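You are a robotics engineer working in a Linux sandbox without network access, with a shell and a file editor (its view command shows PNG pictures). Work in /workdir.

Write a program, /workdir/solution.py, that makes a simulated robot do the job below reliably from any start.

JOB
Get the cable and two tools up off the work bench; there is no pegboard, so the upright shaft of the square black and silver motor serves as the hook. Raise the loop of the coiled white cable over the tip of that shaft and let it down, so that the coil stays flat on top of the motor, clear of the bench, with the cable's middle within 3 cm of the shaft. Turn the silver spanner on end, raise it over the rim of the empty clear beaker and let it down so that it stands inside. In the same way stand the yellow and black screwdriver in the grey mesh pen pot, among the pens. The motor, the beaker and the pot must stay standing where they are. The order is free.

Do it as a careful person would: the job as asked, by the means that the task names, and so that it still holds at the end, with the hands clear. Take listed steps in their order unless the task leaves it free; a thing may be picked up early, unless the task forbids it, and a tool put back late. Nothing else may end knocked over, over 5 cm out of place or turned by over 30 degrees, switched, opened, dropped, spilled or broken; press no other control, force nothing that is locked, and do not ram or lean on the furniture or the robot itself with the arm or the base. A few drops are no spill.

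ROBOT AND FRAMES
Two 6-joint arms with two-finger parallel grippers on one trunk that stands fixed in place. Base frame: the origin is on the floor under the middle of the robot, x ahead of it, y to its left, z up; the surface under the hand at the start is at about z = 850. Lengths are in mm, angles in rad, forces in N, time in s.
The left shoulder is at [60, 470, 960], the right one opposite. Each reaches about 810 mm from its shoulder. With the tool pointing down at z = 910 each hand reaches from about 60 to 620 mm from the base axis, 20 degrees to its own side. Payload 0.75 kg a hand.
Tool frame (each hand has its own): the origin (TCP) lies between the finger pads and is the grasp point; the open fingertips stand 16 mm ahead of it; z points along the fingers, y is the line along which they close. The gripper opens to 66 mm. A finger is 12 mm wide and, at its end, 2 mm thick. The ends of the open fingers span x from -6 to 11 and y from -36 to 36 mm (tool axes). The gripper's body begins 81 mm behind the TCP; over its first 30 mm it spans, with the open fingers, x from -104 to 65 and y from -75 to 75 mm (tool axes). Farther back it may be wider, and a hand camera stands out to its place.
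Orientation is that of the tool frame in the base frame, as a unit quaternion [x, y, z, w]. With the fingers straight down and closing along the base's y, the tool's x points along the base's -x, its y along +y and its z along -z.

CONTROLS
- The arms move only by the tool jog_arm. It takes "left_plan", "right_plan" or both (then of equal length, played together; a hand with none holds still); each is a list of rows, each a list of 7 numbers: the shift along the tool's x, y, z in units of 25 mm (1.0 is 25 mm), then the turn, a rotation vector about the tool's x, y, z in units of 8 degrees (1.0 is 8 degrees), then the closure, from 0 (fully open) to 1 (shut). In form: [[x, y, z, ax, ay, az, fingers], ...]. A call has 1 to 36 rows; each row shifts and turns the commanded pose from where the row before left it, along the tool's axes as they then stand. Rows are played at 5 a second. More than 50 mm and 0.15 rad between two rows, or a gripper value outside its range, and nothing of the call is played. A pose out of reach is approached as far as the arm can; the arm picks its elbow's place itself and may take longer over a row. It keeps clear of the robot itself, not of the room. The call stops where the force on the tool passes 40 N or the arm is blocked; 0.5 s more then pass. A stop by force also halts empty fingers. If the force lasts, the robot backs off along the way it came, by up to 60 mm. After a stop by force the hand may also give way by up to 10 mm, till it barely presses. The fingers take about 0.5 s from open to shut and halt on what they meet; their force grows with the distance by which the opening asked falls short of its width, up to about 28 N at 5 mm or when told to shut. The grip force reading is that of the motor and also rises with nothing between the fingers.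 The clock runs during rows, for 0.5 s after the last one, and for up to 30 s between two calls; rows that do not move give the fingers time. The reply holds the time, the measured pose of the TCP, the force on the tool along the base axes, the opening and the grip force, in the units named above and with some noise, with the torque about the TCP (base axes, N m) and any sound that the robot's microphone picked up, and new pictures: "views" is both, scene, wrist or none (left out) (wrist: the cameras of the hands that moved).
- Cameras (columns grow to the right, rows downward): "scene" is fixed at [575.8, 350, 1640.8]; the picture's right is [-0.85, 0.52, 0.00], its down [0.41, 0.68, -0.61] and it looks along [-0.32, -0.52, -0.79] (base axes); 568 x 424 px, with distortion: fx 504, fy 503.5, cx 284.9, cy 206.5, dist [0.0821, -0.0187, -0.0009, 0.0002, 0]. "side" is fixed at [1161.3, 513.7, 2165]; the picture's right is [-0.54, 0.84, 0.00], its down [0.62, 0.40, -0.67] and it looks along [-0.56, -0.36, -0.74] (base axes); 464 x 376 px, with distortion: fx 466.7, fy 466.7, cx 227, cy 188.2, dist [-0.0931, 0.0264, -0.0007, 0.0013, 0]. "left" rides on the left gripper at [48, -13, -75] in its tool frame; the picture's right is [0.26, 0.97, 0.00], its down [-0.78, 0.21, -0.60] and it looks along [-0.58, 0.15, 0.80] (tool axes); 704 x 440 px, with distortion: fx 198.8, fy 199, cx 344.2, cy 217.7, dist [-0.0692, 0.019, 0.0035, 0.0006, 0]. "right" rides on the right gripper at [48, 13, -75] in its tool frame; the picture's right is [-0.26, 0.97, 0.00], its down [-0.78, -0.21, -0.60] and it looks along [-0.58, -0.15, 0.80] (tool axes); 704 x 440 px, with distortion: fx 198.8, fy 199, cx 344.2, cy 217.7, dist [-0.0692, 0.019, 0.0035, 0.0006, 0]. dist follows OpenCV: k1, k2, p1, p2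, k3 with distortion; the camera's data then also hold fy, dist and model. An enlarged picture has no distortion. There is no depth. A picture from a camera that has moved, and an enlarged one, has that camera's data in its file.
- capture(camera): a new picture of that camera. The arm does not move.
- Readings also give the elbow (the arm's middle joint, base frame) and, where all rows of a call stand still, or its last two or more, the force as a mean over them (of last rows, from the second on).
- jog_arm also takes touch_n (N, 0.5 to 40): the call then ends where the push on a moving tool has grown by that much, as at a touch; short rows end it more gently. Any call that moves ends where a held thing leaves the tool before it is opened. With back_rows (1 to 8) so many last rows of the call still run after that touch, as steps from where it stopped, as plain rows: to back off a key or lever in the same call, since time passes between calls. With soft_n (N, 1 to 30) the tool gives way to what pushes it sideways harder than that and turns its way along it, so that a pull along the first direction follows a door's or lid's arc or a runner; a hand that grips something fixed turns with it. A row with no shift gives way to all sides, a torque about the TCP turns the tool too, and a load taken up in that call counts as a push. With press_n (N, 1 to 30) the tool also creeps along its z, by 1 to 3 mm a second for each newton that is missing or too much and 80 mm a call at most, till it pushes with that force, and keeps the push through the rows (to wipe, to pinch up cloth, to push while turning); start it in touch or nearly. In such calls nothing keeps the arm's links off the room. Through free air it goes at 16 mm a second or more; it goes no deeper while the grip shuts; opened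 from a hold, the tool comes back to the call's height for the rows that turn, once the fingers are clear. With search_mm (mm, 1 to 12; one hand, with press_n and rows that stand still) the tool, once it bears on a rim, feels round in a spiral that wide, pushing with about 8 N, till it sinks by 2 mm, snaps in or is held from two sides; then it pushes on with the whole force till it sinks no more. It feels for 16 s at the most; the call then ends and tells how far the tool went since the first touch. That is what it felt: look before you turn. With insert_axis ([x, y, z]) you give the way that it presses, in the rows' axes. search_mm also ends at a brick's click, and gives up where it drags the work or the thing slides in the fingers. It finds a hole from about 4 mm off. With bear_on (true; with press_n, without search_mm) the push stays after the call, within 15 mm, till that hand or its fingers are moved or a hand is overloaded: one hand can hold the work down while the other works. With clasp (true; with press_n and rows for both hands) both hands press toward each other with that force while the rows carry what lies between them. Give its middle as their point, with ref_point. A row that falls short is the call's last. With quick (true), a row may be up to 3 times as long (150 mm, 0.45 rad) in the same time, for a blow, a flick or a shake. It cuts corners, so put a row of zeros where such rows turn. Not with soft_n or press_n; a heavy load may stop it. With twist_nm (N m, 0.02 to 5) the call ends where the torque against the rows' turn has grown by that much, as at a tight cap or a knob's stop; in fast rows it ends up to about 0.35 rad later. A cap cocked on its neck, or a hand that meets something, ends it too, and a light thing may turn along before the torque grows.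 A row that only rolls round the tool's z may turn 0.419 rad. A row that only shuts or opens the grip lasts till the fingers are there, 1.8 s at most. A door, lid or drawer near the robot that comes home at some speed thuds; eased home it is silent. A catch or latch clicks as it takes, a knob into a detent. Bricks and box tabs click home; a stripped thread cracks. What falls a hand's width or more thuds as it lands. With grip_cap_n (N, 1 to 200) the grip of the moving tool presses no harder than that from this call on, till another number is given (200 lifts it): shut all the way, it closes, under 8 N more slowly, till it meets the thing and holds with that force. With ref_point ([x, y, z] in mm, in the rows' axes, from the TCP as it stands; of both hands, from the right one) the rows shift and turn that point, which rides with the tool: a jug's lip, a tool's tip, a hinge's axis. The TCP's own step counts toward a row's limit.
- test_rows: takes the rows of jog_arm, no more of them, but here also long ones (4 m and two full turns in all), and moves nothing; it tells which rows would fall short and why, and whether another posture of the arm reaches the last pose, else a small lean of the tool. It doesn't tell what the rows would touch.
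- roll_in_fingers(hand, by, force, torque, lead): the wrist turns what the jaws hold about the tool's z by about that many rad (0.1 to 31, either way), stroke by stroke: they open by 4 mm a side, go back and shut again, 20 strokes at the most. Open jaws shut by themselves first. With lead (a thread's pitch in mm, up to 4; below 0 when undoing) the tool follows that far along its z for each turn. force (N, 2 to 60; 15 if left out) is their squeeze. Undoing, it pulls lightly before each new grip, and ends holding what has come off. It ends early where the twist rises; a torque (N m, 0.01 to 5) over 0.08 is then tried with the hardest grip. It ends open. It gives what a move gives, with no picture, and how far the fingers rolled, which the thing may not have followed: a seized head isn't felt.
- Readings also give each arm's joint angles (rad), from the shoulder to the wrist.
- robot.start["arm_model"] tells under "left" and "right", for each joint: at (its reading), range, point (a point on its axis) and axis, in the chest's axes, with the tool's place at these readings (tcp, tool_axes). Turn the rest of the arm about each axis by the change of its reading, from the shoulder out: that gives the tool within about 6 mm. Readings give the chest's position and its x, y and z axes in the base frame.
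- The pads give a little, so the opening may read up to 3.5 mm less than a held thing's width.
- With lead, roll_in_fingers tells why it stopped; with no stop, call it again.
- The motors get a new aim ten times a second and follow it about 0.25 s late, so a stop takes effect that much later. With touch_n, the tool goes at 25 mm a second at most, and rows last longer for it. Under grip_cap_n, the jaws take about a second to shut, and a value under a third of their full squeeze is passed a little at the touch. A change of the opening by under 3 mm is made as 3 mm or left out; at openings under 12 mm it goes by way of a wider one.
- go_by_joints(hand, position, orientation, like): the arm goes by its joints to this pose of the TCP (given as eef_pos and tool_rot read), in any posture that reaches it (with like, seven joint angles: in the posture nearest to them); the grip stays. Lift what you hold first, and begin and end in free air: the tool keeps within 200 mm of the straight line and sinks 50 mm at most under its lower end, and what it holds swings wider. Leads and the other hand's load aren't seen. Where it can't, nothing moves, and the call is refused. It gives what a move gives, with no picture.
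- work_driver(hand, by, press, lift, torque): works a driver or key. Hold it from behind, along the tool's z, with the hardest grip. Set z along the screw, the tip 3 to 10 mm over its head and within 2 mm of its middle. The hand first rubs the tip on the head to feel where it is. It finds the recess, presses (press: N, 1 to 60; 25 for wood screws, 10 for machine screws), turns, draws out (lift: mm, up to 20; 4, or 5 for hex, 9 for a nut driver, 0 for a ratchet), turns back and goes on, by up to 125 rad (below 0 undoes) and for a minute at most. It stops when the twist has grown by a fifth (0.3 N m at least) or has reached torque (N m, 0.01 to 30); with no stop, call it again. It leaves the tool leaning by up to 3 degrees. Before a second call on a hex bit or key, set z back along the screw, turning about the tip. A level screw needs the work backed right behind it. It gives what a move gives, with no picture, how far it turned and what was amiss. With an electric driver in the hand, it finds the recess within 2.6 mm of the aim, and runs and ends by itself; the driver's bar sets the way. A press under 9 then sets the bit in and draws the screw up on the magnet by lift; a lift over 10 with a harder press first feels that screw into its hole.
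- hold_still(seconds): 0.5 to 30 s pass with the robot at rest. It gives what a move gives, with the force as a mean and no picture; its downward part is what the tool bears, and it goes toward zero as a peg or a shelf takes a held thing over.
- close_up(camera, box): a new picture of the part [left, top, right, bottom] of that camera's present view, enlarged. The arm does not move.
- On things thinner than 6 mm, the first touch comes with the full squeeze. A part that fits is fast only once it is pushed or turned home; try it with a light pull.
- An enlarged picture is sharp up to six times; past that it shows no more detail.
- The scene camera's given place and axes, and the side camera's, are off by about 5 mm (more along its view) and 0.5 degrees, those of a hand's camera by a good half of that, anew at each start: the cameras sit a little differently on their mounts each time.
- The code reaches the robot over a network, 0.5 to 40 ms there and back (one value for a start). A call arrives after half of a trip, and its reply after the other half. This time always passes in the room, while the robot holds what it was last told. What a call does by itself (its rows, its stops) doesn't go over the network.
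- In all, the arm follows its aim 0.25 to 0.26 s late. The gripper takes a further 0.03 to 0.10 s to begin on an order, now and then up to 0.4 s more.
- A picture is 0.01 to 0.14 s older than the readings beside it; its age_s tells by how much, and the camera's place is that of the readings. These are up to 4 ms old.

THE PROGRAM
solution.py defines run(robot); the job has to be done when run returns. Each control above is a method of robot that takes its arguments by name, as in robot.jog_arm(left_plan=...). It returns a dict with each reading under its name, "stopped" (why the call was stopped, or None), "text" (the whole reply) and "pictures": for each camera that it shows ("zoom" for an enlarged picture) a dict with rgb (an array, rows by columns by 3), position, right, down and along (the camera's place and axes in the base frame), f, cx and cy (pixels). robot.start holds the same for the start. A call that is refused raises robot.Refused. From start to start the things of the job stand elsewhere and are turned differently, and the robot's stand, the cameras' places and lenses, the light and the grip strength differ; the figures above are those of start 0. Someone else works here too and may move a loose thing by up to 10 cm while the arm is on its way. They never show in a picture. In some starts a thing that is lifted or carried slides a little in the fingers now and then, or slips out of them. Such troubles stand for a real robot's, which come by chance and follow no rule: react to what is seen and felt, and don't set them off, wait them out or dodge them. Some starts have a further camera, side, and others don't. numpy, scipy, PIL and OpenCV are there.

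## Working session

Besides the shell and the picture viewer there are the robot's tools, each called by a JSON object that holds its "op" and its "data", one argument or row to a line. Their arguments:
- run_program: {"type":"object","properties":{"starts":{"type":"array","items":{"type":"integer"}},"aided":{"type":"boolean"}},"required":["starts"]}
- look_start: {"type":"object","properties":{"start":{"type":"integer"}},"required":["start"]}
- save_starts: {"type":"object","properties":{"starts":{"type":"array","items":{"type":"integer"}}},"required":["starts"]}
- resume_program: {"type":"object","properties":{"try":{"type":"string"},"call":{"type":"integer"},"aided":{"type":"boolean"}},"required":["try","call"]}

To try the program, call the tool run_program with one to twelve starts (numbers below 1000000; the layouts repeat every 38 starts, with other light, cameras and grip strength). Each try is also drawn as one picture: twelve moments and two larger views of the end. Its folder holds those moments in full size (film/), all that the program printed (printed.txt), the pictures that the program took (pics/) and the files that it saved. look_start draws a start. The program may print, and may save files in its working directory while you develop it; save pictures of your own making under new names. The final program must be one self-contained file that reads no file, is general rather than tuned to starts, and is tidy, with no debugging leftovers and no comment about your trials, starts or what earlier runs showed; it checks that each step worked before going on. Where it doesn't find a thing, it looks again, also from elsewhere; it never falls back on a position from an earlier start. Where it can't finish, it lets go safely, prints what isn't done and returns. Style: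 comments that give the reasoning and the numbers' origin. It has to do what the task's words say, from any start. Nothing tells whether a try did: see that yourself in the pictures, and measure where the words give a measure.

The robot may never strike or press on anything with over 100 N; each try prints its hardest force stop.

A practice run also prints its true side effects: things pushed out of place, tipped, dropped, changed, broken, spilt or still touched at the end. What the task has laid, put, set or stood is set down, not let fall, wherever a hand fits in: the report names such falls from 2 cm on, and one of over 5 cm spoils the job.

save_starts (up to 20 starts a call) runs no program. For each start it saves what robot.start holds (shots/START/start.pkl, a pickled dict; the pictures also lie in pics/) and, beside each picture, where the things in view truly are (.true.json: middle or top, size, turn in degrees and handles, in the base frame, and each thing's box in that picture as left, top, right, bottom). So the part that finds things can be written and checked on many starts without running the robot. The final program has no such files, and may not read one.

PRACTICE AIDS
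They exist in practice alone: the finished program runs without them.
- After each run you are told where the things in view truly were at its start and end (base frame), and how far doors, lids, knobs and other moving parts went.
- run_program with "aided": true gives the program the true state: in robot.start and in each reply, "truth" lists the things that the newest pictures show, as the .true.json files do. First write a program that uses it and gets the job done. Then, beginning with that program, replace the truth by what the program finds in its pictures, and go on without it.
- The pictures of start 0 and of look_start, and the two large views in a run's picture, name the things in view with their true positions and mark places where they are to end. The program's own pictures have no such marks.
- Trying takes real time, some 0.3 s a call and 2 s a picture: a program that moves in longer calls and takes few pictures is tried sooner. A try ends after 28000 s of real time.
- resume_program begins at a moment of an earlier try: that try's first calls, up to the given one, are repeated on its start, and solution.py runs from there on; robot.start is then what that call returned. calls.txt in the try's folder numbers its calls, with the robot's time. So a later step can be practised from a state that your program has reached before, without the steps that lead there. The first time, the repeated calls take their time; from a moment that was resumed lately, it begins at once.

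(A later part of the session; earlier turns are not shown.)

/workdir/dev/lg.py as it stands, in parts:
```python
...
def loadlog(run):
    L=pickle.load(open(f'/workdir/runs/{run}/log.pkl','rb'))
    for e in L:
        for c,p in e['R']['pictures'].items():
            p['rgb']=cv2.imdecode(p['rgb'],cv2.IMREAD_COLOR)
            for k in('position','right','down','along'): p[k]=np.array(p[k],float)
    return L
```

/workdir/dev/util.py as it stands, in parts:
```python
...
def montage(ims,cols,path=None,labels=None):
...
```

```bash
cd /workdir/dev; for f in aided.py logger.py evglob.py plantest.py util.py mod.py lg.py tune.py dbg.py; do echo "#### $f"; cat $f; done; ls /workdir /workdir/tries 2>/dev/null
```

```text
#### aided.py
NAMES={'coiled cable':'cable','servo motor':'motor','spanner':'spanner','cross screwdriver':'screwdriver','lab beaker':'beaker','pen pot':'pot'}
def update_truth(th,truth):
    for t in truth:
        if 'centre' not in t or t['name'] not in NAMES: continue
        n=NAMES[t['name']]; y=np.radians(t['yaw']); c=np.array(t['centre'])
        off={'cable':-21.5,'beaker':2}.get(n,0)
        if n in TARGET and c[2]>880: continue
        old=th.get(n)
        th[n]=lying(c[0]+off*np.cos(y),c[1]+off*np.sin(y),BENCH+REST.get(n,0),y+(np.pi if n=='spanner' else 0))
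        if n=='pot':
            pens=[u for u in truth if u['name']=='ballpoint pen']
            th[n].R=rot_z(bearing(np.array(pens[0]['centre'])-th[n].p)) if pens else old.R
def zoom_at(robot,cam,P,r):
    c=robot.start['pictures'][cam]; h,w=c['rgb'].shape[:2]
    d=np.array(P,float)-c['position']; z=d@c['along']; p=np.array([c['cx']+c['f']*(d@c['right'])/z,c['cy']+c['f']*(d@c['down'])/z])
    r=c['f']*r/z; box=[int(max(p[0]-r*4/3,0)),int(max(p[1]-r,0)),int(min(p[0]+r*4/3,w)),int(min(p[1]+r,h))]
    if box[2]-box[0]>20 and box[3]-box[1]>20: return robot.close_up(camera=cam,box=box)
def tell(tag,arm,name):
    t=[t for t in arm.reply['truth'] if NAMES.get(t['name'])==name and 'centre' in t]
    print(tag,arm.pose.p,'off',(arm.aim.p-arm.pose.p).round(1),'w',arm.opening,'F',arm.reply[arm.side+'_contact_force'],[{k:v for k,v in u.items() if k not in('name',)} for u in t])
def work(robot):
    arms=[Arm(robot,'left'),Arm(robot,'right')]; th={}; update_truth(th,robot.start['truth'])
    for a in arms: a.glide(Room(th,arms,a).way(a.pose,a.parked,OPEN),35)
    robot.tag='park'
    for cam in ('scene','side'): update_truth(th,robot.capture(camera=cam)['truth'])
    for name in TARGET:
        c,arm,grip=best_grasp(th,arms,name)
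        if arm is None: print('no grasp',name); continue
        tgt=th[TARGET[name]]
        robot.tag=name+' before'
        for cam in ('scene','side'): zoom_at(robot,cam,tgt.p+(70 if name=='cable' else 140)*UP,70 if name=='cable' else 130)
        room=Room(th,arms,arm,[name]); tool=th[name]@grip; top=raised(arm,tool,130)
        print(name,arm.side,c,'lean',np.degrees(np.arcsin(tool.R[2,:2])).round(),'grip',grip.p.round(),'tool',tool.p.round())
        arm.closure=float(1-GRIP_OPENING[name]/OPEN)
        arm.glide(room.way(arm.pose,top,OPEN),35)
        robot.tag=name+' top'; robot.capture(camera=arm.side)
        arm.move(tool.shifted(55*UP),1.5)
        robot.tag=name+' hover'; update_truth(th,robot.capture(camera=arm.side)['truth']); tool=th[name]@grip
        arm.move(tool.shifted(20*UP),1.5,8); tell('low',arm,name)
        robot.tag=name+' low'; robot.capture(camera=arm.side)
        if name=='screwdriver': arm.touch_down(20,5)
        else: arm.touch_down(40,5)
        tell('touched',arm,name)
        arm.set_fingers(0); tell('shut',arm,name)
        robot.tag=name+' shut'; robot.capture(camera=arm.side)
        held=arm.pose.inverse()@th[name] if 0 else grip.inverse()
        try:
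            arm.move(top); robot.tag=name+' lifted'; arm.reply['truth']=robot.capture(camera=arm.side)['truth']; tell('lifted',arm,name)
            for cam in ('scene',): zoom_at(robot,cam,(arm.pose@held).p,110)
            pl=best_placing(room,name,held,tgt,arm.pose)
            arm.glide(room.way(arm.pose,pl.above,HELD_WIDTH[name],(name,held)),22); arm.move(pl.above,1.5)
            robot.tag=name+' above'; robot.capture(camera=arm.side)
            for cam in ('side','scene'): R=zoom_at(robot,cam,tgt.p+(70 if name=='cable' else 140)*UP,70 if name=='cable' else 130)
            arm.play([arm.aim]); tell('above',arm,name)
            t=[t for t in arm.reply['truth'] if NAMES.get(t['name'])==name and 'centre' in t][0]
            exp=(arm.pose@held).apply((21.5*(name=='cable'),0,0)); err=np.array(t['centre'])-exp; print('centre error',err.round(1))
            if name=='screwdriver': e=np.array(t['centre'])-np.array(t['handles'][0]); err=np.array(t['centre'])+102*unit(e)-(arm.pose@held).apply((102,0,0)); print('tip error',err.round(1))
            arm.move(pl.above.shifted(-err),1.5); 
            if name!='cable':
                mid=pl.above.toward(pl.down,.45).shifted(-err); arm.move(mid,2,10)
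                robot.tag=name+' mid'
                for cam in ('side','scene'): R=zoom_at(robot,cam,tgt.p+140*UP,130)
            arm.move(pl.down.shifted(-err+12*UP),1.5,8); tell('nearly',arm,name)
            arm.touch_down(12 if name=='cable' else 22,4); tell('down',arm,name)
            robot.tag=name+' down'; zoom_at(robot,'scene',tgt.p+(70 if name=='cable' else 110)*UP,70 if name=='cable' else 130)
            arm.set_fingers(HELD_WIDTH[name]+(9 if name=='cable' else 18)); robot.hold_still(seconds=1); arm.play([arm.aim]); tell('open',arm,name)
            arm.move(arm.pose.shifted(pl.away.p-pl.down.p),None,10); tell('away',arm,name)
        except Setback as e: print('SETBACK',e)
        arm.closure=0.
        arm.glide(Room(th,arms,arm,[name]).way(arm.pose,arm.parked,OPEN),30)
        th[name]=pl.down@held
        robot.tag=name+' end'; R=zoom_at(robot,'scene',tgt.p+(70 if name=='cable' else 110)*UP,70 if name=='cable' else 130); arm.reply['truth']=R['truth']; tell('end',arm,name)
#### logger.py


import pickle as _pickle, time as _time
class _Logged:
    def __init__(s,robot): s.r=robot; s.log=[]; s.tag=None; s.n=0; s.start=robot.start; s.Refused=robot.Refused; s.keep('start',{},robot.start)
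    def keep(s,name,kw,R):
        d={k:v for k,v in R.items() if k not in('pictures',)}
        d['pictures']={c:{k:(v if k!='rgb' else cv2.imencode('.png',v)[1]) for k,v in p.items()} for c,p in R['pictures'].items()}
        s.log.append(dict(n=s.n,name=name,kw=kw,R=d,tag=s.tag,wall=_time.time()))
    def __getattr__(s,name):
        def f(**kw):
            R=getattr(s.r,name)(**kw); s.n+=1; s.keep(name,kw,R); return R
        return f
def run(robot):
    np.set_printoptions(suppress=True,precision=1)
    robot=_Logged(robot)
    try: work(robot)
    finally: _pickle.dump(robot.log,open('log.pkl','wb'))
#### evglob.py
import os; os.environ['OPENBLAS_NUM_THREADS']='1'
import time,sys,multiprocessing as mp
from util import *
from mod import *
build('a_geom','b_see'); from m import *
cv2.setNumThreads(1)
def tpose(T,n):
    k=[k for k,v in NAMES.items() if v==n][0]
    if k not in T: return None
    t=T[k]; y=np.radians(t['yaw']); off={'cable':-21.5,'beaker':2}.get(n,0)
    if n=='pot': y=bearing(np.array(list(T['pens'])[0])-np.array(t['centre'])) if 'pens' in T else 0
    return lying(t['centre'][0]+off*np.cos(y),t['centre'][1]+off*np.sin(y),BENCH+REST.get(n,0),y+(np.pi if n=='spanner' else 0))
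import copy
def features(P,M,pose):
    f=[]
    for k,mk in enumerate(M.marks):
        m=copy.copy(M); w=np.where(M.part==k,M.weights,0); m.weights=w/w[M.cues!=EDGE_ACROSS].sum(); f.append(P.score(m,pose.R,pose.p[None])[0])
    return np.array(f)
def one(a):
    s,cam,names=a; S=load(s); T=truth(s); t0=time.time()
    vis={NAMES.get(t['name']) for t in json.load(open(f'/workdir/shots/{s}/pics/000_{cam}.true.json'))['things']}
    P=Patch(View(S['pictures'][cam]),np.array([410,-60,890.]),640); out={}
    for n in names:
        tp=tpose(T,n)
        C=search(P,n,np.array([420,-70,BENCH+REST.get(n,0)]),(216,504),12)
        good=[c for c in C if tp is not None and np.linalg.norm(c[1].p-tp.p)<40]; bad=[c for c in C if not any(c is g for g in good)]
        feats=[(any(c is g for g in good[:1]),features(P,MODELS[n],c[1]),c[1].p) for c in good[:1]+bad]
        out[n]=(n in vis,good[0][0] if good else 0,bad[0][0] if bad else 0,(good[0][1].p-tp.p)[:2] if good else None,np.degrees(turn_between(tp.R,good[0][1].R)[2]) if good else 0,bad[0][1].p[:2] if bad else None,feats)
    return s,cam,out,time.time()-t0
if __name__=='__main__':
    names=sys.argv[1].split(','); cams=sys.argv[2].split(','); starts=eval(sys.argv[3])
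    with mp.Pool(2) as p: R=p.map(one,[(s,c,names) for s in starts for c in cams])
    pickle.dump(R,open('/workdir/tmp/ev.pkl','wb'))
    print('time',np.mean([r[3] for r in R]))
    for n in names:
        for cam in cams:
            r=[(s,o[n]) for s,c,o,_ in R if c==cam and o[n][0]]
            g=np.array([o[1] for _,o in r]); b=np.array([o[2] for _,o in r]); e=np.array([o[3] for _,o in r if o[3] is not None])
            per=np.degrees(MODELS[n].period) or 1; ye=np.array([(o[4]+per/2)%per-per/2 for _,o in r])
            print(n,cam,len(r),'true',np.percentile(g,[0,10,50,100]).round(2),'false',np.percentile(b,[50,90,100]).round(2),'err',np.linalg.norm(e,axis=1).mean().round(1),np.linalg.norm(e,axis=1).max().round(1),'yaw',np.median(ye).round(1),np.sort(np.abs(ye))[-3:].round())
            print('   weak:',[(s,round(o[1],2),round(o[2],2),o[5].round().astype(int).tolist()) for s,o in r if o[1]<o[2]+0.08])
#### plantest.py
import time,sys
from util import *
G={}
exec(''.join(open(f'src/{f}.py').read() for f in ('a_geom','c_arm','d_plan')),G) if 0 else None
import types
m=types.ModuleType('m'); sys.modules['m']=m; exec(''.join(open(f'src/{f}.py').read() for f in ('a_geom','c_arm','d_plan')),m.__dict__)
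from m import *
def things_of(T):
    th={}
    def P(n,z,off=0,dy=0):
        t=T[n]; y=np.radians(t['yaw']); return lying(t['centre'][0]+off*np.cos(y),t['centre'][1]+off*np.sin(y),z,y+dy)
    th['cable']=P('coiled cable',856,-21.5); th['motor']=P('servo motor',850); th['spanner']=P('spanner',854,0,np.pi); th['screwdriver']=P('cross screwdriver',865)
    if 'lab beaker' in T: th['beaker']=P('lab beaker',850,2)
    th['pot']=P('pen pot',850); pen=np.array(list(T['pens'])[0]); th['pot'].R=rot_z(bearing(pen-th['pot'].p))
    return th
if __name__=='__main__':
  for s in (map(int,sys.argv[1:]) if sys.argv[1:] else range(38)):
    th=things_of(truth(s)); rb=types.SimpleNamespace(start=load(s)); arms=[Arm(rb,'left'),Arm(rb,'right')]
    for a in arms: a.pose=a.aim=a.parked
    out=[]
    for n in TARGET:
        if TARGET[n] not in th: continue
        t0=time.time(); c,arm,grip=best_grasp(th,arms,n)
        if arm is None: out.append(n+' NONE'); continue
        tool=th[n]@grip; room=Room(th,arms,arm,[n]); pl=best_placing(room,n,grip.inverse(),th[TARGET[n]],tool)
        try:
            top=raised(arm,tool,130); w0=room.way(arm.pose,top,GRIP_OPENING[n]); w=room.way(top,pl.above,HELD_WIDTH[n],(n,grip.inverse())); zz=max(p.p[2] for p in w)
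        except Setback as e: zz=-1
        out.append('%s %s c%.1f lean%3d/%3d gap%2d/%2d up%3d z%4d %.0fs'%(n[:3],arm.side[0],c,np.degrees(np.arcsin(tool.R[2,0])),np.degrees(np.arcsin(tool.R[2,1])),room.gap(tool,GRIP_OPENING[n]),room.gap(pl.down,HELD_WIDTH[n]+16),top.p[2]-tool.p[2],zz,time.time()-t0))
    print(s,' | '.join(out))
#### util.py
import pickle, json, numpy as np, cv2, glob, os
def load(s): return pickle.load(open(f'/workdir/shots/{s}/start.pkl','rb'))
def truth(s):
    T={}
    for f in sorted(glob.glob(f'/workdir/shots/{s}/pics/*.true.json')):
        for t in json.load(open(f))['things']:
            n=t['name']
            if 'top' in t: n+=' top'
            if n=='ballpoint pen':
                T.setdefault('pens',{})[tuple(t['centre'])]=t
            else: T[n]=t
    return T
def montage(ims,cols,path=None,labels=None):
    h=max(i.shape[0] for i in ims); w=max(i.shape[1] for i in ims)
    rows=(len(ims)+cols-1)//cols
    M=np.zeros((rows*h,cols*w,3),np.uint8)
    for k,i in enumerate(ims):
        if i.ndim==2: i=np.dstack([i]*3)
        i=np.ascontiguousarray(i).copy()
        if labels is not None: cv2.putText(i,str(labels[k]),(3,14),cv2.FONT_HERSHEY_SIMPLEX,0.5,(0,255,0),1)
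        M[k//cols*h:k//cols*h+i.shape[0],k%cols*w:k%cols*w+i.shape[1]]=i
    if path: cv2.imwrite(path,M[:,:,::-1])
    return M
from scipy.spatial.transform import Rotation as Rot
def proj(c,P):
    d=np.asarray(P,float)-c['position']; z=d@c['along']; x=d@c['right']/z; y=d@c['down']/z
    if 'dist' in c:
        k1,k2,p1,p2,k3=c['dist']; r2=x*x+y*y; g=1+k1*r2+k2*r2*r2+k3*r2**3
        x,y=x*g+2*p1*x*y+p2*(r2+2*x*x), y*g+p1*(r2+2*y*y)+2*p2*x*y
    return np.stack([c['cx']+c['f']*x,c['cy']+c.get('fy',c['f'])*y],-1)
def corners(t):
    s=np.array(t['size'])/2; R=Rot.from_euler('z',t['yaw'],degrees=True)
    return R.apply([[a*s[0],b*s[1],c*s[2]] for a in (-1,1) for b in (-1,1) for c in (-1,1)])+t['centre']
#### mod.py
import types,sys,os
def build(*parts):
    m=types.ModuleType('m'); sys.modules['m']=m
    src=''.join(open(f'/workdir/dev/src/{f}.py').read()+'\n\n' for f in parts)
    open('/workdir/tmp/_m%d.py'%os.getpid(),'w').write(src); exec(compile(src,'/workdir/tmp/_m%d.py'%os.getpid(),'exec'),m.__dict__); return m
NAMES={'coiled cable':'cable','servo motor':'motor','spanner':'spanner','cross screwdriver':'screwdriver','lab beaker':'beaker','pen pot':'pot'}
#### lg.py
import pickle, numpy as np, cv2
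from util import *
def loadlog(run):
    L=pickle.load(open(f'/workdir/runs/{run}/log.pkl','rb'))
    for e in L:
        for c,p in e['R']['pictures'].items():
            p['rgb']=cv2.imdecode(p['rgb'],cv2.IMREAD_COLOR)
            for k in('position','right','down','along'): p[k]=np.array(p[k],float)
    return L
#### tune.py
from evglob import *
from scipy.optimize import minimize
R=pickle.load(open(sys.argv[1] if sys.argv[1:] else '/workdir/tmp/ev.pkl','rb')); CN=['EDGE','X','LIGHT','SHINE','SHADE','YELLOW','CAP']
for n in R[0][2]:
    M=MODELS[n]; F=[f for r in R if r[2][n][0] for f in r[2][n][6]]; X=np.array([f[1] for f in F]); y=np.array([f[0] for f in F])*2.-1
    w0=np.array([m[2] for m in M.marks],float); w0=w0/w0[w0>0].sum(); cw=np.where(y>0,3,1)
    def loss(p): return (cw*np.logaddexp(0,-y*14*(X@p[:-1]-p[-1]))).sum()+60*((p[:-1]-w0)**2).sum()
    p=minimize(loss,np.append(w0,.6)).x; sc=p[:-1][p[:-1]>0].sum()
    print(n,'thr',round(p[-1]/sc,2))
    for m,a,b,t,f in zip(M.marks,w0,p/sc,X[y>0].T,X[y<0].T): print('   %-6s %4.1f  w %5.2f -> %5.2f   true %5.2f±%.2f false %5.2f±%.2f'%(CN[m[0]],m[1],a,b,t.mean(),t.std(),f.mean(),f.std()))
    for w in(w0,p[:-1]/sc): s=X@w; print('   true',np.sort(s[y>0])[:8].round(2),np.median(s[y>0]).round(2),'false',np.sort(s[y<0])[::-1][:8].round(2))
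#### dbg.py
import numpy as np, cv2
from m import *
def pix(P,pts):
    d=(pts-P.view.place)@P.axes.T; return d[...,:2]/d[...,2:]*P.focal+P.half
def overlay(P,model,pose,k=3,cues_=(0,2,3)):
    im=cv2.resize(np.clip(P.rgb*1.2,0,255).astype(np.uint8),None,fx=k,fy=k,interpolation=cv2.INTER_CUBIC); 
    if model is not None:
        pts=pose.apply(model.points); t=model.tangents@pose.R.T; ac=unit(np.cross(t,pts-P.view.place)+1e-9); pts=pts+model.offsets[:,None]*ac+model.lifts[:,None]*np.cross(t,ac)
        for (u,v),c,w in zip(pix(P,pts),model.cues,model.weights):
            if c==1: continue
            col=(0,255,0) if c==0 else ((255,0,0) if w>0 else (0,80,255))
            cv2.circle(im,(int((u+.5)*k),int((v+.5)*k)),1,col,-1)
    n=2*P.half+1; out=[im]
    for c in cues_:
        f=P.cues[c*n:(c+1)*n]
        if c==0:
            g=P.cues[n:2*n]; x=cv2.cvtColor(np.dstack([(np.degrees(np.arctan2(g,f))%360)/2,np.full_like(f,255),255*np.hypot(f,g)]).astype(np.uint8),cv2.COLOR_HSV2RGB)
        else: x=np.dstack([((f+1)*127.5).astype(np.uint8)]*3)
        out.append(cv2.resize(x,None,fx=k,fy=k,interpolation=cv2.INTER_NEAREST))
    return np.hstack(out)
/workdir:
dev
pics
runs
shots
solution.py
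start0
tmp
```

View /workdir/start0/pics/000_scene.png

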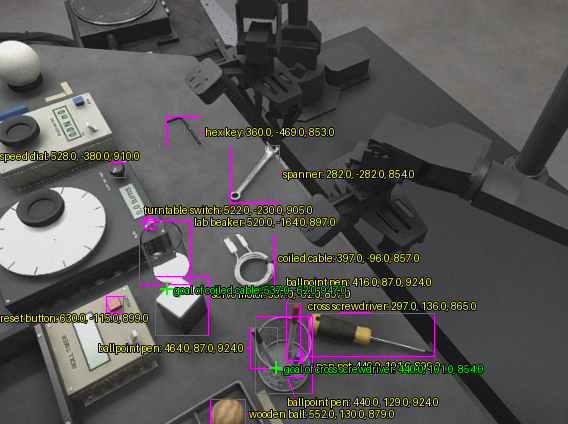

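```bash
cd /workdir/dev; ls ../runs; python - <<'E'
from lg import *
L=loadlog('005_start7')
for e in L[:60]:
    kw={k:(len(v) if 'plan' in k else v) for k,v in e['kw'].items()}
    print(e['n'],e['name'],e['tag'],kw,round(e['R']['time'],1),e['R']['stopped'],{c:(p['rgb'].shape,round(p['f'])) for c,p in e['R']['pictures'].items()})
e=[e for e in L if e['name']=='close_up'][0]
print(e['R'].keys()); print({k:v for k,v in e['R']['pictures']['zoom'].items() if k!='rgb'}); print(e['R']['text'][:1500])
print(L[0]['R'].keys())
e=[e for e in L if e['name']=='capture'][0]
print(e['R'].keys())
E
```

```text
003_start0
004_start3
004_start5
005_start14
005_start7
0 start None {} 0.0 None {'scene': ((424, 568, 3), 574), 'right': ((440, 704, 3), 199), 'left': ((440, 704, 3), 199), 'side': ((376, 464, 3), 421)}
1 jog_arm None {'left_plan': 13, 'views': 'none'} 3.2 None {}
2 jog_arm None {'right_plan': 8, 'views': 'none'} 5.4 None {}Traceback (most recent call last):
  File "<stdin>", line 5, in <module>
KeyError: 'time'
```

```bash
cd /workdir/dev; python - <<'E'
from lg import *
L=loadlog('005_start7')
for e in L[:80]:
    kw={k:(len(v) if 'plan' in k else v) for k,v in e['kw'].items()}
    print(e['n'],e['name'],e['tag'],kw,e['R'].get('time'),e['R'].get('stopped'),{c:(p['rgb'].shape,round(p['f'])) for c,p in e['R']['pictures'].items()})
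e=[e for e in L if e['name']=='close_up'][0]
print(e['R'].keys()); print({k:v for k,v in e['R']['pictures']['zoom'].items() if k!='rgb'}); print(e['R']['text'][:1500])
print(L[0]['R'].keys())
e=[e for e in L if e['name']=='capture'][0]
print(e['R'].keys())
e=[e for e in L if e['name']=='capture' and 'left' in e['R']['pictures'] or 'right' in e['R']['pictures']][1]
print(e['R'].keys(), [{k:v for k,v in p.items() if k!='rgb'} for p in e['R']['pictures'].values()])
print(L[1]['R']['text'])
E
cat ../tmp/ev.txt
```

```text
0 start None {} 0.0 None {'scene': ((424, 568, 3), 574), 'right': ((440, 704, 3), 199), 'left': ((440, 704, 3), 199), 'side': ((376, 464, 3), 421)}
1 jog_arm None {'left_plan': 13, 'views': 'none'} 3.2 None {}
2 jog_arm None {'right_plan': 8, 'views': 'none'} 5.4 None {}
3 capture park {'camera': 'scene'} None None {'scene': ((424, 568, 3), 574)}
4 capture park {'camera': 'side'} None None {'side': ((376, 464, 3), 421)}
5 close_up cable before {'camera': 'scene', 'box': [192, 268, 320, 363]} None None {'zoom': ((421, 568, 3), 2554)}
6 close_up cable before {'camera': 'side', 'box': [286, 188, 384, 261]} None None {'zoom': ((380, 464, 3), 1951)}
7 jog_arm cable before {'right_plan': 20, 'views': 'none'} 10.2 None {}
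8 capture cable top {'camera': 'right'} None None {'right': ((440, 704, 3), 199)}
9 jog_arm cable top {'right_plan': 5, 'views': 'none'} 11.8 None {}
10 jog_arm cable top {'right_plan': 1, 'views': 'none'} 12.6 None {}
11 jog_arm cable top {'right_plan': 2, 'views': 'none'} 13.5 None {}
12 jog_arm cable top {'right_plan': 1, 'views': 'none'} 14.3 None {}
13 capture cable hover {'camera': 'right'} None None {'right': ((440, 704, 3), 199)}
14 jog_arm cable hover {'right_plan': 7, 'views': 'none'} 16.3 None {}
15 jog_arm cable hover {'right_plan': 2, 'views': 'none'} 17.2 None {}
16 jog_arm cable hover {'right_plan': 2, 'views': 'none'} 18.2 None {}
17 jog_arm cable hover {'right_plan': 2, 'views': 'none'} 19.1 None {}
18 jog_arm cable hover {'right_plan': 1, 'views': 'none'} 19.9 None {}
19 capture cable low {'camera': 'right'} None None {'right': ((440, 704, 3), 199)}
20 jog_arm cable low {'right_plan': 14, 'views': 'none', 'touch_n': 5} 21.2 stopped in row 4 (right hand): the force on the tool changed by as much as was asked; the commanded pose now lies on the row's line, as far along as the tool got {}
21 jog_arm cable low {'right_plan': 3, 'views': 'none'} 22.6 None {}
22 capture cable shut {'camera': 'right'} None None {'right': ((440, 704, 3), 199)}
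23 jog_arm cable shut {'right_plan': 8, 'views': 'none'} 24.8 None {}
24 capture cable lifted {'camera': 'right'} None None {'right': ((440, 704, 3), 199)}
25 close_up cable lifted {'camera': 'scene', 'box': [251, 179, 453, 330]} None None {'zoom': ((421, 568, 3), 1605)}
26 jog_arm cable lifted {'right_plan': 15, 'views': 'none'} 28.5 None {}
27 jog_arm cable lifted {'right_plan': 1, 'views': 'none'} 29.2 None {}
28 capture cable above {'camera': 'right'} None None {'right': ((440, 704, 3), 199)}
29 close_up cable above {'camera': 'side', 'box': [286, 188, 384, 261]} None None {'zoom': ((380, 464, 3), 1951)}
30 close_up cable above {'camera': 'scene', 'box': [192, 268, 320, 363]} None None {'zoom': ((421, 568, 3), 2554)}
31 jog_arm cable above {'right_plan': 1, 'views': 'none'} 30.1 None {}
32 jog_arm cable above {'right_plan': 16, 'views': 'none'} 33.5 None {}
33 jog_arm cable above {'right_plan': 1, 'views': 'none'} 34.2 None {}
34 jog_arm cable above {'right_plan': 1, 'views': 'none'} 35.0 None {}
35 jog_arm cable above {'right_plan': 5, 'views': 'none'} 36.5 None {}
36 jog_arm cable above {'right_plan': 5, 'views': 'none', 'touch_n': 4} 37.4 stopped in row 2 (right hand): the force on the tool changed by as much as was asked; the commanded pose now lies on the row's line, as far along as the tool got {}
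37 close_up cable down {'camera': 'scene', 'box': [192, 268, 320, 363]} None None {'zoom': ((421, 568, 3), 2554)}
38 jog_arm cable down {'right_plan': 3, 'views': 'none'} 38.8 None {}
39 hold_still cable down {'seconds': 1} 40.3 None {}
40 jog_arm cable down {'right_plan': 1, 'views': 'none'} 41.1 None {}
41 jog_arm cable down {'right_plan': 7, 'views': 'none'} 42.6 None {}
42 jog_arm cable down {'right_plan': 19, 'views': 'none'} 47.0 None {}
43 close_up cable end {'camera': 'scene', 'box': [192, 268, 320, 363]} None None {'zoom': ((421, 568, 3), 2554)}
44 close_up spanner before {'camera': 'scene', 'box': [16, 157, 260, 340]} None None {'zoom': ((421, 568, 3), 1324)}
45 close_up spanner before {'camera': 'side', 'box': [159, 155, 376, 318]} None None {'zoom': ((380, 464, 3), 886)}
46 jog_arm spanner before {'right_plan': 10, 'views': 'none'} 49.7 None {}
47 capture spanner top {'camera': 'right'} None None {'right': ((440, 704, 3), 199)}
48 jog_arm spanner top {'right_plan': 6, 'views': 'none'} 51.5 None {}
49 jog_arm spanner top {'right_plan': 1, 'views': 'none'} 52.3 None {}
50 jog_arm spanner top {'right_plan': 1, 'views': 'none'} 53.0 None {}
51 jog_arm spanner top {'right_plan': 1, 'views': 'none'} 53.8 None {}
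52 jog_arm spanner top {'right_plan': 1, 'views': 'none'} 54.5 None {}
53 jog_arm spanner top {'right_plan': 1, 'views': 'none'} 55.3 None {}
54 capture spanner hover {'camera': 'right'} None None {'right': ((440, 704, 3), 199)}
55 jog_arm spanner hover {'right_plan': 7, 'views': 'none'} 57.3 None {}
56 jog_arm spanner hover {'right_plan': 3, 'views': 'none'} 58.4 None {}
57 jog_arm spanner hover {'right_plan': 1, 'views': 'none'} 59.2 None {}
58 jog_arm spanner hover {'right_plan': 1, 'views': 'none'} 59.9 None {}
59 jog_arm spanner hover {'right_plan': 1, 'views': 'none'} 60.7 None {}
60 jog_arm spanner hover {'right_plan': 1, 'views': 'none'} 61.4 None {}
61 capture spanner low {'camera': 'right'} None None {'right': ((440, 704, 3), 199)}
62 jog_arm spanner low {'right_plan': 14, 'views': 'none', 'touch_n': 5} 62.7 stopped in row 3 (right hand): the force on the tool changed by as much as was asked; the commanded pose now lies on the row's line, as far along as the tool got {}
63 jog_arm spanner low {'right_plan': 3, 'views': 'none'} 64.0 None {}
64 capture spanner shut {'camera': 'right'} None None {'right': ((440, 704, 3), 199)}
65 jog_arm spanner shut {'right_plan': 10, 'views': 'none'} 66.6 None {}
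66 capture spanner lifted {'camera': 'right'} None None {'right': ((440, 704, 3), 199)}
67 close_up spanner lifted {'camera': 'scene', 'box': [16, 86, 200, 223]} None None {'zoom': ((421, 568, 3), 1773)}
68 jog_arm spanner lifted {'right_plan': 23, 'views': 'none'} 71.9 None {}
69 jog_arm spanner lifted {'right_plan': 1, 'views': 'none'} 72.7 None {}
70 capture spanner above {'camera': 'right'} None None {'right': ((440, 704, 3), 199)}
71 close_up spanner above {'camera': 'side', 'box': [159, 155, 376, 318]} None None {'zoom': ((380, 464, 3), 886)}
72 close_up spanner above {'camera': 'scene', 'box': [16, 157, 260, 340]} None None {'zoom': ((421, 568, 3), 1324)}
73 jog_arm spanner above {'right_plan': 1, 'views': 'none'} 73.6 None {}
74 jog_arm spanner above {'right_plan': 24, 'views': 'none'} 76.7 None {}
75 jog_arm spanner above {'right_plan': 14, 'views': 'none'} 77.7 None {}
76 close_up spanner mid {'camera': 'side', 'box': [159, 155, 376, 318]} None None {'zoom': ((380, 464, 3), 886)}
77 close_up spanner mid {'camera': 'scene', 'box': [16, 157, 260, 340]} None None {'zoom': ((421, 568, 3), 1324)}
78 jog_arm spanner mid {'right_plan': 16, 'views': 'none'} 78.9 None {}
79 jog_arm spanner mid {'right_plan': 8, 'views': 'none', 'touch_n': 4} 80.2 stopped in row 4 (right hand): the force on the tool changed by as much as was asked; the commanded pose now lies on the row's line, as far along as the tool got {}
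dict_keys(['stopped', 'text', '4.45 times; it has an f, cx and cy of its own', 'truth', 'pictures'])
{'position': array([ 727.9,   50. , 1722.2]), 'right': array([-0.2216,  0.9751,  0.    ]), 'down': array([ 0.8369,  0.1902, -0.5133]), 'along': array([-0.5006, -0.1138, -0.8582]), 'f': 2554.1, 'cx': 411.9, 'cy': -272.7, 'age_s': 0.099}
4.45 times; it has an f, cx and cy of its own
dict_keys(['stopped', 'text', 'time', 'left_eef_pos', 'left_tool_rot', 'left_contact_force', 'left_torque', 'left_gripper_width', 'left_gripper_force', 'left_joint angles', 'left_elbow', 'right_eef_pos', 'right_tool_rot', 'right_contact_force', 'right_torque', 'right_gripper_width', 'right_gripper_force', 'right_joint angles', 'right_elbow', 'chest position', 'chest axes', 'truth', 'arm_model', 'pictures'])
dict_keys(['stopped', 'text', 'taken', 'truth', 'pictures'])
dict_keys(['stopped', 'text', 'taken', 'truth', 'pictures']) [{'position': array([ 299.5,    4.7, 1042.1]), 'right': array([-0.9046,  0.4232,  0.0496]), 'down': array([0.3182, 0.5935, 0.7393]), 'along': array([ 0.2835,  0.6846, -0.6715]), 'f': 198.8, 'cx': 344.2, 'cy': 217.7, 'fy': 199.0, 'dist': array([-0.0692,  0.019 ,  0.0035,  0.0006,  0.    ]), 'model': 'radial', 'age_s': 0.034}]
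time: 3.2
left_eef_pos: [232.3, 327.9, 1129.5]
left_tool_rot: [0.342, 0.94, -0.004, 0.0]
left_contact_force: [7.8, -9.3, 6.7]
left_torque: [-0.16, -0.37, 0.05]
left_gripper_width: 66.1
left_gripper_force: 0.0
left_joint angles: [0.682, -0.421, 0.0, 1.752, 0.007, 1.81, -0.014]
left_elbow: [7.2, 512.9, 1258.2]
right_eef_pos: [295.2, -196.3, 1098.1]
right_tool_rot: [-0.001, 1.0, -0.004, -0.002]
right_contact_force: [-0.8, -1.1, -0.5]
right_torque: [-0.01, 0.12, 0.04]
right_gripper_width: 66.1
right_gripper_force: 0.0
right_joint angles: [0.862, 0.019, 0.0, 1.421, -0.002, 1.71, 0.859]
right_elbow: [103.1, -420.1, 1259.1]
left joints allow a turn about the tool's z of: [2.967, -2.967]
chest position: [0.1, -0.1, 960.0]
chest axes: [[1.0, 0.0, 0.0], [0.0, 1.0, 0.0], [0.0, 0.0, 1.0]]
```

```bash
cd /workdir/dev; cat ../tmp/ev.txt; python - <<'E'
from lg import *
ims=[];lab=[]
for r in ['003_start0','004_start3','004_start5','005_start7','005_start14']:
    try: L=loadlog(r)
    except Exception as e: print(r,e); continue
    for e in L:
        if e['name']=='capture' and e['tag'] and 'above' in e['tag']:
            for c,p in e['R']['pictures'].items(): ims.append(cv2.resize(p['rgb'],None,fx=.7,fy=.7,interpolation=cv2.INTER_AREA)); lab.append(r+' '+e['tag']+' '+c)
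montage(ims,3,'../tmp/a.png',lab)
E
```

```text
time 7.489955204725265
spanner scene 40 true [0.51 0.62 0.71 0.81] false [0.47 0.51 0.62] err 11.5 38.5 yaw -0.3 [  3.   5. 178.]
   weak: [(5, 0.51, 0.46, [523, 123])]
spanner side 40 true [0.   0.47 0.72 0.83] false [0.47 0.51 0.55] err 7.8 21.6 yaw 0.0 [3. 3. 8.]
   weak: [(4, 0.46, 0.51, [634, 357]), (9, 0.58, 0.51, [584, -246]), (12, 0.45, 0.51, [557, 72]), (15, 0.5, 0.48, [544, 146]), (18, 0, 0.49, [532, -524]), (23, 0, 0.49, [629, -40]), (36, 0.47, 0.43, [255, -10])]
screwdriver scene 40 true [0.61 0.77 0.87 0.95] false [0.62 0.68 0.83] err 11.2 34.0 yaw 0.0 [4. 5. 5.]
   weak: [(33, 0.89, 0.83, [252, 102])]
screwdriver side 40 true [0.41 0.68 0.83 0.93] false [0.61 0.68 0.79] err 9.5 22.1 yaw 0.0 [4. 5. 7.]
   weak: [(1, 0.84, 0.79, [239, 232]), (17, 0.76, 0.74, [487, 382]), (21, 0.74, 0.68, [409, 47]), (30, 0.41, 0.43, [622, 126])]
beaker scene 39 true [0.46 0.53 0.64 0.79] false [0.37 0.42 0.45] err 10.1 27.3 yaw 0.0 [0. 0. 0.]
   weak: [(30, 0.48, 0.4, [422, -38])]
beaker side 39 true [0.3  0.36 0.56 0.79] false [0.34 0.39 0.43] err 6.1 17.2 yaw 0.0 [0. 0. 0.]
   weak: [(0, 0.36, 0.38, [553, -52]), (3, 0.4, 0.37, [598, 215]), (4, 0.3, 0.29, [546, -41]), (6, 0.35, 0.38, [570, 170]), (10, 0.37, 0.3, [478, -82]), (12, 0.4, 0.34, [206, -86]), (18, 0.31, 0.37, [512, -194]), (31, 0.31, 0.43, [372, 96])]
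motor scene 40 true [0.67 0.79 0.86 0.91] false [0.45 0.49 0.52] err 9.1 23.3 yaw -0.5 [3. 4. 4.]
   weak: []
motor side 40 true [0.61 0.75 0.84 0.91] false [0.43 0.47 0.52] err 6.2 16.7 yaw 0.3 [2. 2. 3.]
   weak: []
pot scene 40 true [0.55 0.58 0.64 0.73] false [0.26 0.33 0.37] err 9.2 19.9 yaw 0.0 [5. 5. 5.]
   weak: []
pot side 40 true [0.42 0.53 0.59 0.68] false [0.26 0.31 0.34] err 6.3 15.6 yaw -0.4 [5. 6. 8.]
   weak: []
cable scene 40 true [0.72 0.85 0.94 1.09] false [0.41 0.47 0.51] err 11.2 31.8 yaw 1.2 [ 4.  4. 19.]
   weak: []
cable side 40 true [0.67 0.83 0.92 1.09] false [0.4  0.47 0.48] err 7.4 18.6 yaw 0.6 [2. 2. 2.]
   weak: []
spanner thr 0.56
   EDGE    0.0  w  0.20 ->  0.18   true  0.86±0.13 false  0.58±0.22
   LIGHT   2.0  w  0.15 ->  0.16   true  0.73±0.19 false  0.34±0.25
   SHINE   3.0  w  0.10 ->  0.14   true  0.55±0.16 false  0.30±0.15
   LIGHT  11.0  w -0.07 ->  0.03   true  0.22±0.14 false  0.05±0.26
   EDGE   19.0  w -0.05 -> -0.04   true  0.17±0.13 false  0.17±0.18
   YELLOW  0.0  w -0.20 -> -0.10   true  0.00±0.00 false  0.01±0.03
   EDGE    5.0  w -0.07 -> -0.04   true -0.08±0.17 false -0.04±0.24
   EDGE    0.0  w  0.20 ->  0.25   true  0.68±0.14 false  0.46±0.18
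   SHINE   0.0  w  0.03 -> -0.02   true  0.69±0.30 false  0.36±0.28
   SHINE   0.0  w -0.04 -> -0.08   true  0.02±0.04 false  0.06±0.13
   SHADE   0.0  w  0.10 ->  0.10   true  0.91±0.13 false  0.75±0.31
   EDGE    0.0  w  0.07 ->  0.02   true  0.42±0.20 false  0.25±0.23
   SHINE   0.0  w  0.12 ->  0.13   true  0.74±0.20 false  0.36±0.23
   LIGHT   0.0  w  0.03 ->  0.00   true  0.56±0.23 false  0.31±0.32
   true [0.45 0.46 0.47 0.5  0.51 0.55 0.56 0.58] 0.72 false [0.62 0.55 0.55 0.54 0.54 0.53 0.52 0.52]
   true [0.51 0.51 0.52 0.54 0.54 0.58 0.58 0.58] 0.71 false [0.6  0.54 0.54 0.53 0.53 0.53 0.52 0.52]
screwdriver thr 0.65
   YELLOW  6.0  w  0.23 ->  0.17   true  0.87±0.21 false  0.49±0.46
   YELLOW 23.0  w -0.23 -> -0.14   true  0.00±0.00 false  0.00±0.01
   YELLOW  0.0  w -0.23 -> -0.14   true  0.00±0.01 false  0.00±0.02
   LIGHT   6.0  w -0.03 -> -0.05   true -0.41±0.14 false -0.39±0.37
   YELLOW  7.0  w  0.34 ->  0.31   true  0.94±0.12 false  0.31±0.42
   YELLOW 21.0  w -0.23 -> -0.16   true  0.00±0.00 false  0.01±0.04
   YELLOW  0.0  w -0.23 -> -0.10   true  0.01±0.04 false  0.00±0.03
   EDGE   16.0  w  0.11 ->  0.06   true  0.56±0.13 false  0.49±0.27
   EDGE    2.0  w  0.23 ->  0.24   true  0.76±0.16 false  0.59±0.37
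   SHINE   0.0  w  0.08 ->  0.21   true  0.74±0.27 false  0.27±0.31
   true [0.41 0.61 0.66 0.67 0.67 0.68 0.7  0.7 ] 0.86 false [0.83 0.83 0.79 0.77 0.76 0.74 0.74 0.74]
   true [0.47 0.61 0.62 0.63 0.65 0.65 0.67 0.68] 0.88 false [0.74 0.72 0.68 0.67 0.67 0.66 0.65 0.65]
beaker thr 0.44
   EDGE    0.0  w  0.23 ->  0.16   true  0.63±0.13 false  0.44±0.17
   SHADE   0.0  w  0.46 ->  0.53   true  0.69±0.13 false  0.33±0.13
   SHADE   4.0  w -0.23 -> -0.23   true  0.15±0.05 false  0.17±0.07
   SHINE   0.0  w -0.09 -> -0.11   true  0.06±0.06 false  0.13±0.08
   EDGE    0.0  w  0.11 ->  0.12   true  0.34±0.18 false  0.18±0.20
   EDGE   32.5  w  0.16 ->  0.18   true  0.62±0.15 false  0.39±0.26
   SHADE  32.5  w  0.05 ->  0.02   true  0.57±0.25 false  0.25±0.13
   true [0.3  0.31 0.31 0.35 0.36 0.37 0.39 0.4 ] 0.61 false [0.45 0.44 0.43 0.43 0.43 0.43 0.42 0.42]
   true [0.31 0.31 0.32 0.37 0.37 0.37 0.39 0.4 ] 0.62 false [0.44 0.44 0.44 0.43 0.43 0.43 0.43 0.43]
motor thr 0.59
   EDGE    0.0  w  0.38 ->  0.34   true  0.95±0.06 false  0.47±0.14
   LIGHT   0.0  w  0.29 ->  0.27   true  0.90±0.06 false  0.40±0.32
   LIGHT   0.0  w -0.19 -> -0.12   true -0.12±0.15 false -0.09±0.31
   EDGE    0.0  w  0.14 ->  0.15   true  0.39±0.16 false  0.14±0.15
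   LIGHT   0.0  w -0.10 -> -0.12   true -0.18±0.15 false -0.01±0.33
   EDGE    3.5  w  0.12 ->  0.15   true  0.63±0.16 false  0.17±0.39
   SHADE   3.0  w  0.07 ->  0.08   true  0.58±0.17 false  0.22±0.20
   true [0.61 0.65 0.67 0.69 0.74 0.75 0.75 0.75] 0.85 false [0.52 0.52 0.51 0.5  0.49 0.49 0.49 0.49]
   true [0.6  0.64 0.66 0.67 0.71 0.72 0.72 0.72] 0.83 false [0.49 0.49 0.48 0.48 0.48 0.47 0.47 0.47]
pot thr 0.44
   EDGE    0.0  w  0.18 ->  0.15   true  0.64±0.11 false  0.35±0.18
   SHINE   0.0  w  0.24 ->  0.23   true  0.67±0.12 false  0.25±0.10
   SHINE   4.5  w -0.09 -> -0.06   true  0.15±0.06 false  0.14±0.06
   EDGE    0.0  w  0.15 ->  0.16   true  0.59±0.08 false  0.23±0.21
   CAP     0.0  w  0.18 ->  0.15   true  0.63±0.08 false  0.21±0.25
   CAP    10.0  w -0.12 -> -0.09   true  0.01±0.04 false  0.10±0.15
   EDGE    4.0  w  0.09 ->  0.11   true  0.56±0.11 false  0.19±0.20
   LIGHT   0.0  w -0.09 -> -0.12   true -0.56±0.13 false -0.28±0.25
   EDGE    3.0  w  0.09 ->  0.12   true  0.35±0.13 false  0.09±0.18
   LIGHT   0.0  w  0.06 ->  0.07   true  0.19±0.32 false  0.03±0.29
   true [0.42 0.47 0.51 0.52 0.53 0.53 0.53 0.53] 0.62 false [0.37 0.37 0.37 0.35 0.34 0.34 0.33 0.33]
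   true [0.47 0.5  0.53 0.53 0.54 0.54 0.54 0.54] 0.62 false [0.39 0.39 0.38 0.36 0.36 0.35 0.35 0.34]
cable thr 0.65
   EDGE    5.5  w  0.30 ->  0.31   true  0.87±0.09 false  0.31±0.13
   LIGHT   0.0  w  0.40 ->  0.36   true  0.79±0.10 false  0.35±0.32
   LIGHT  10.0  w -0.40 -> -0.35   true -0.20±0.16 false  0.06±0.31
   EDGE    6.0  w  0.12 ->  0.15   true  0.89±0.08 false  0.49±0.24
   LIGHT   0.0  w  0.18 ->  0.18   true  0.90±0.06 false  0.60±0.27
   LIGHT  12.0  w -0.10 -> -0.08   true  0.00±0.20 false  0.17±0.34
   true [0.67 0.72 0.77 0.8  0.8  0.8  0.82 0.83] 0.93 false [0.51 0.51 0.51 0.49 0.48 0.48 0.48 0.47]
   true [0.69 0.71 0.77 0.8  0.8  0.82 0.83 0.83] 0.93 false [0.53 0.53 0.5  0.49 0.49 0.49 0.48 0.48]
003_start0 'R'
004_start3 Ran out of input
004_start5 Ran out of input
```

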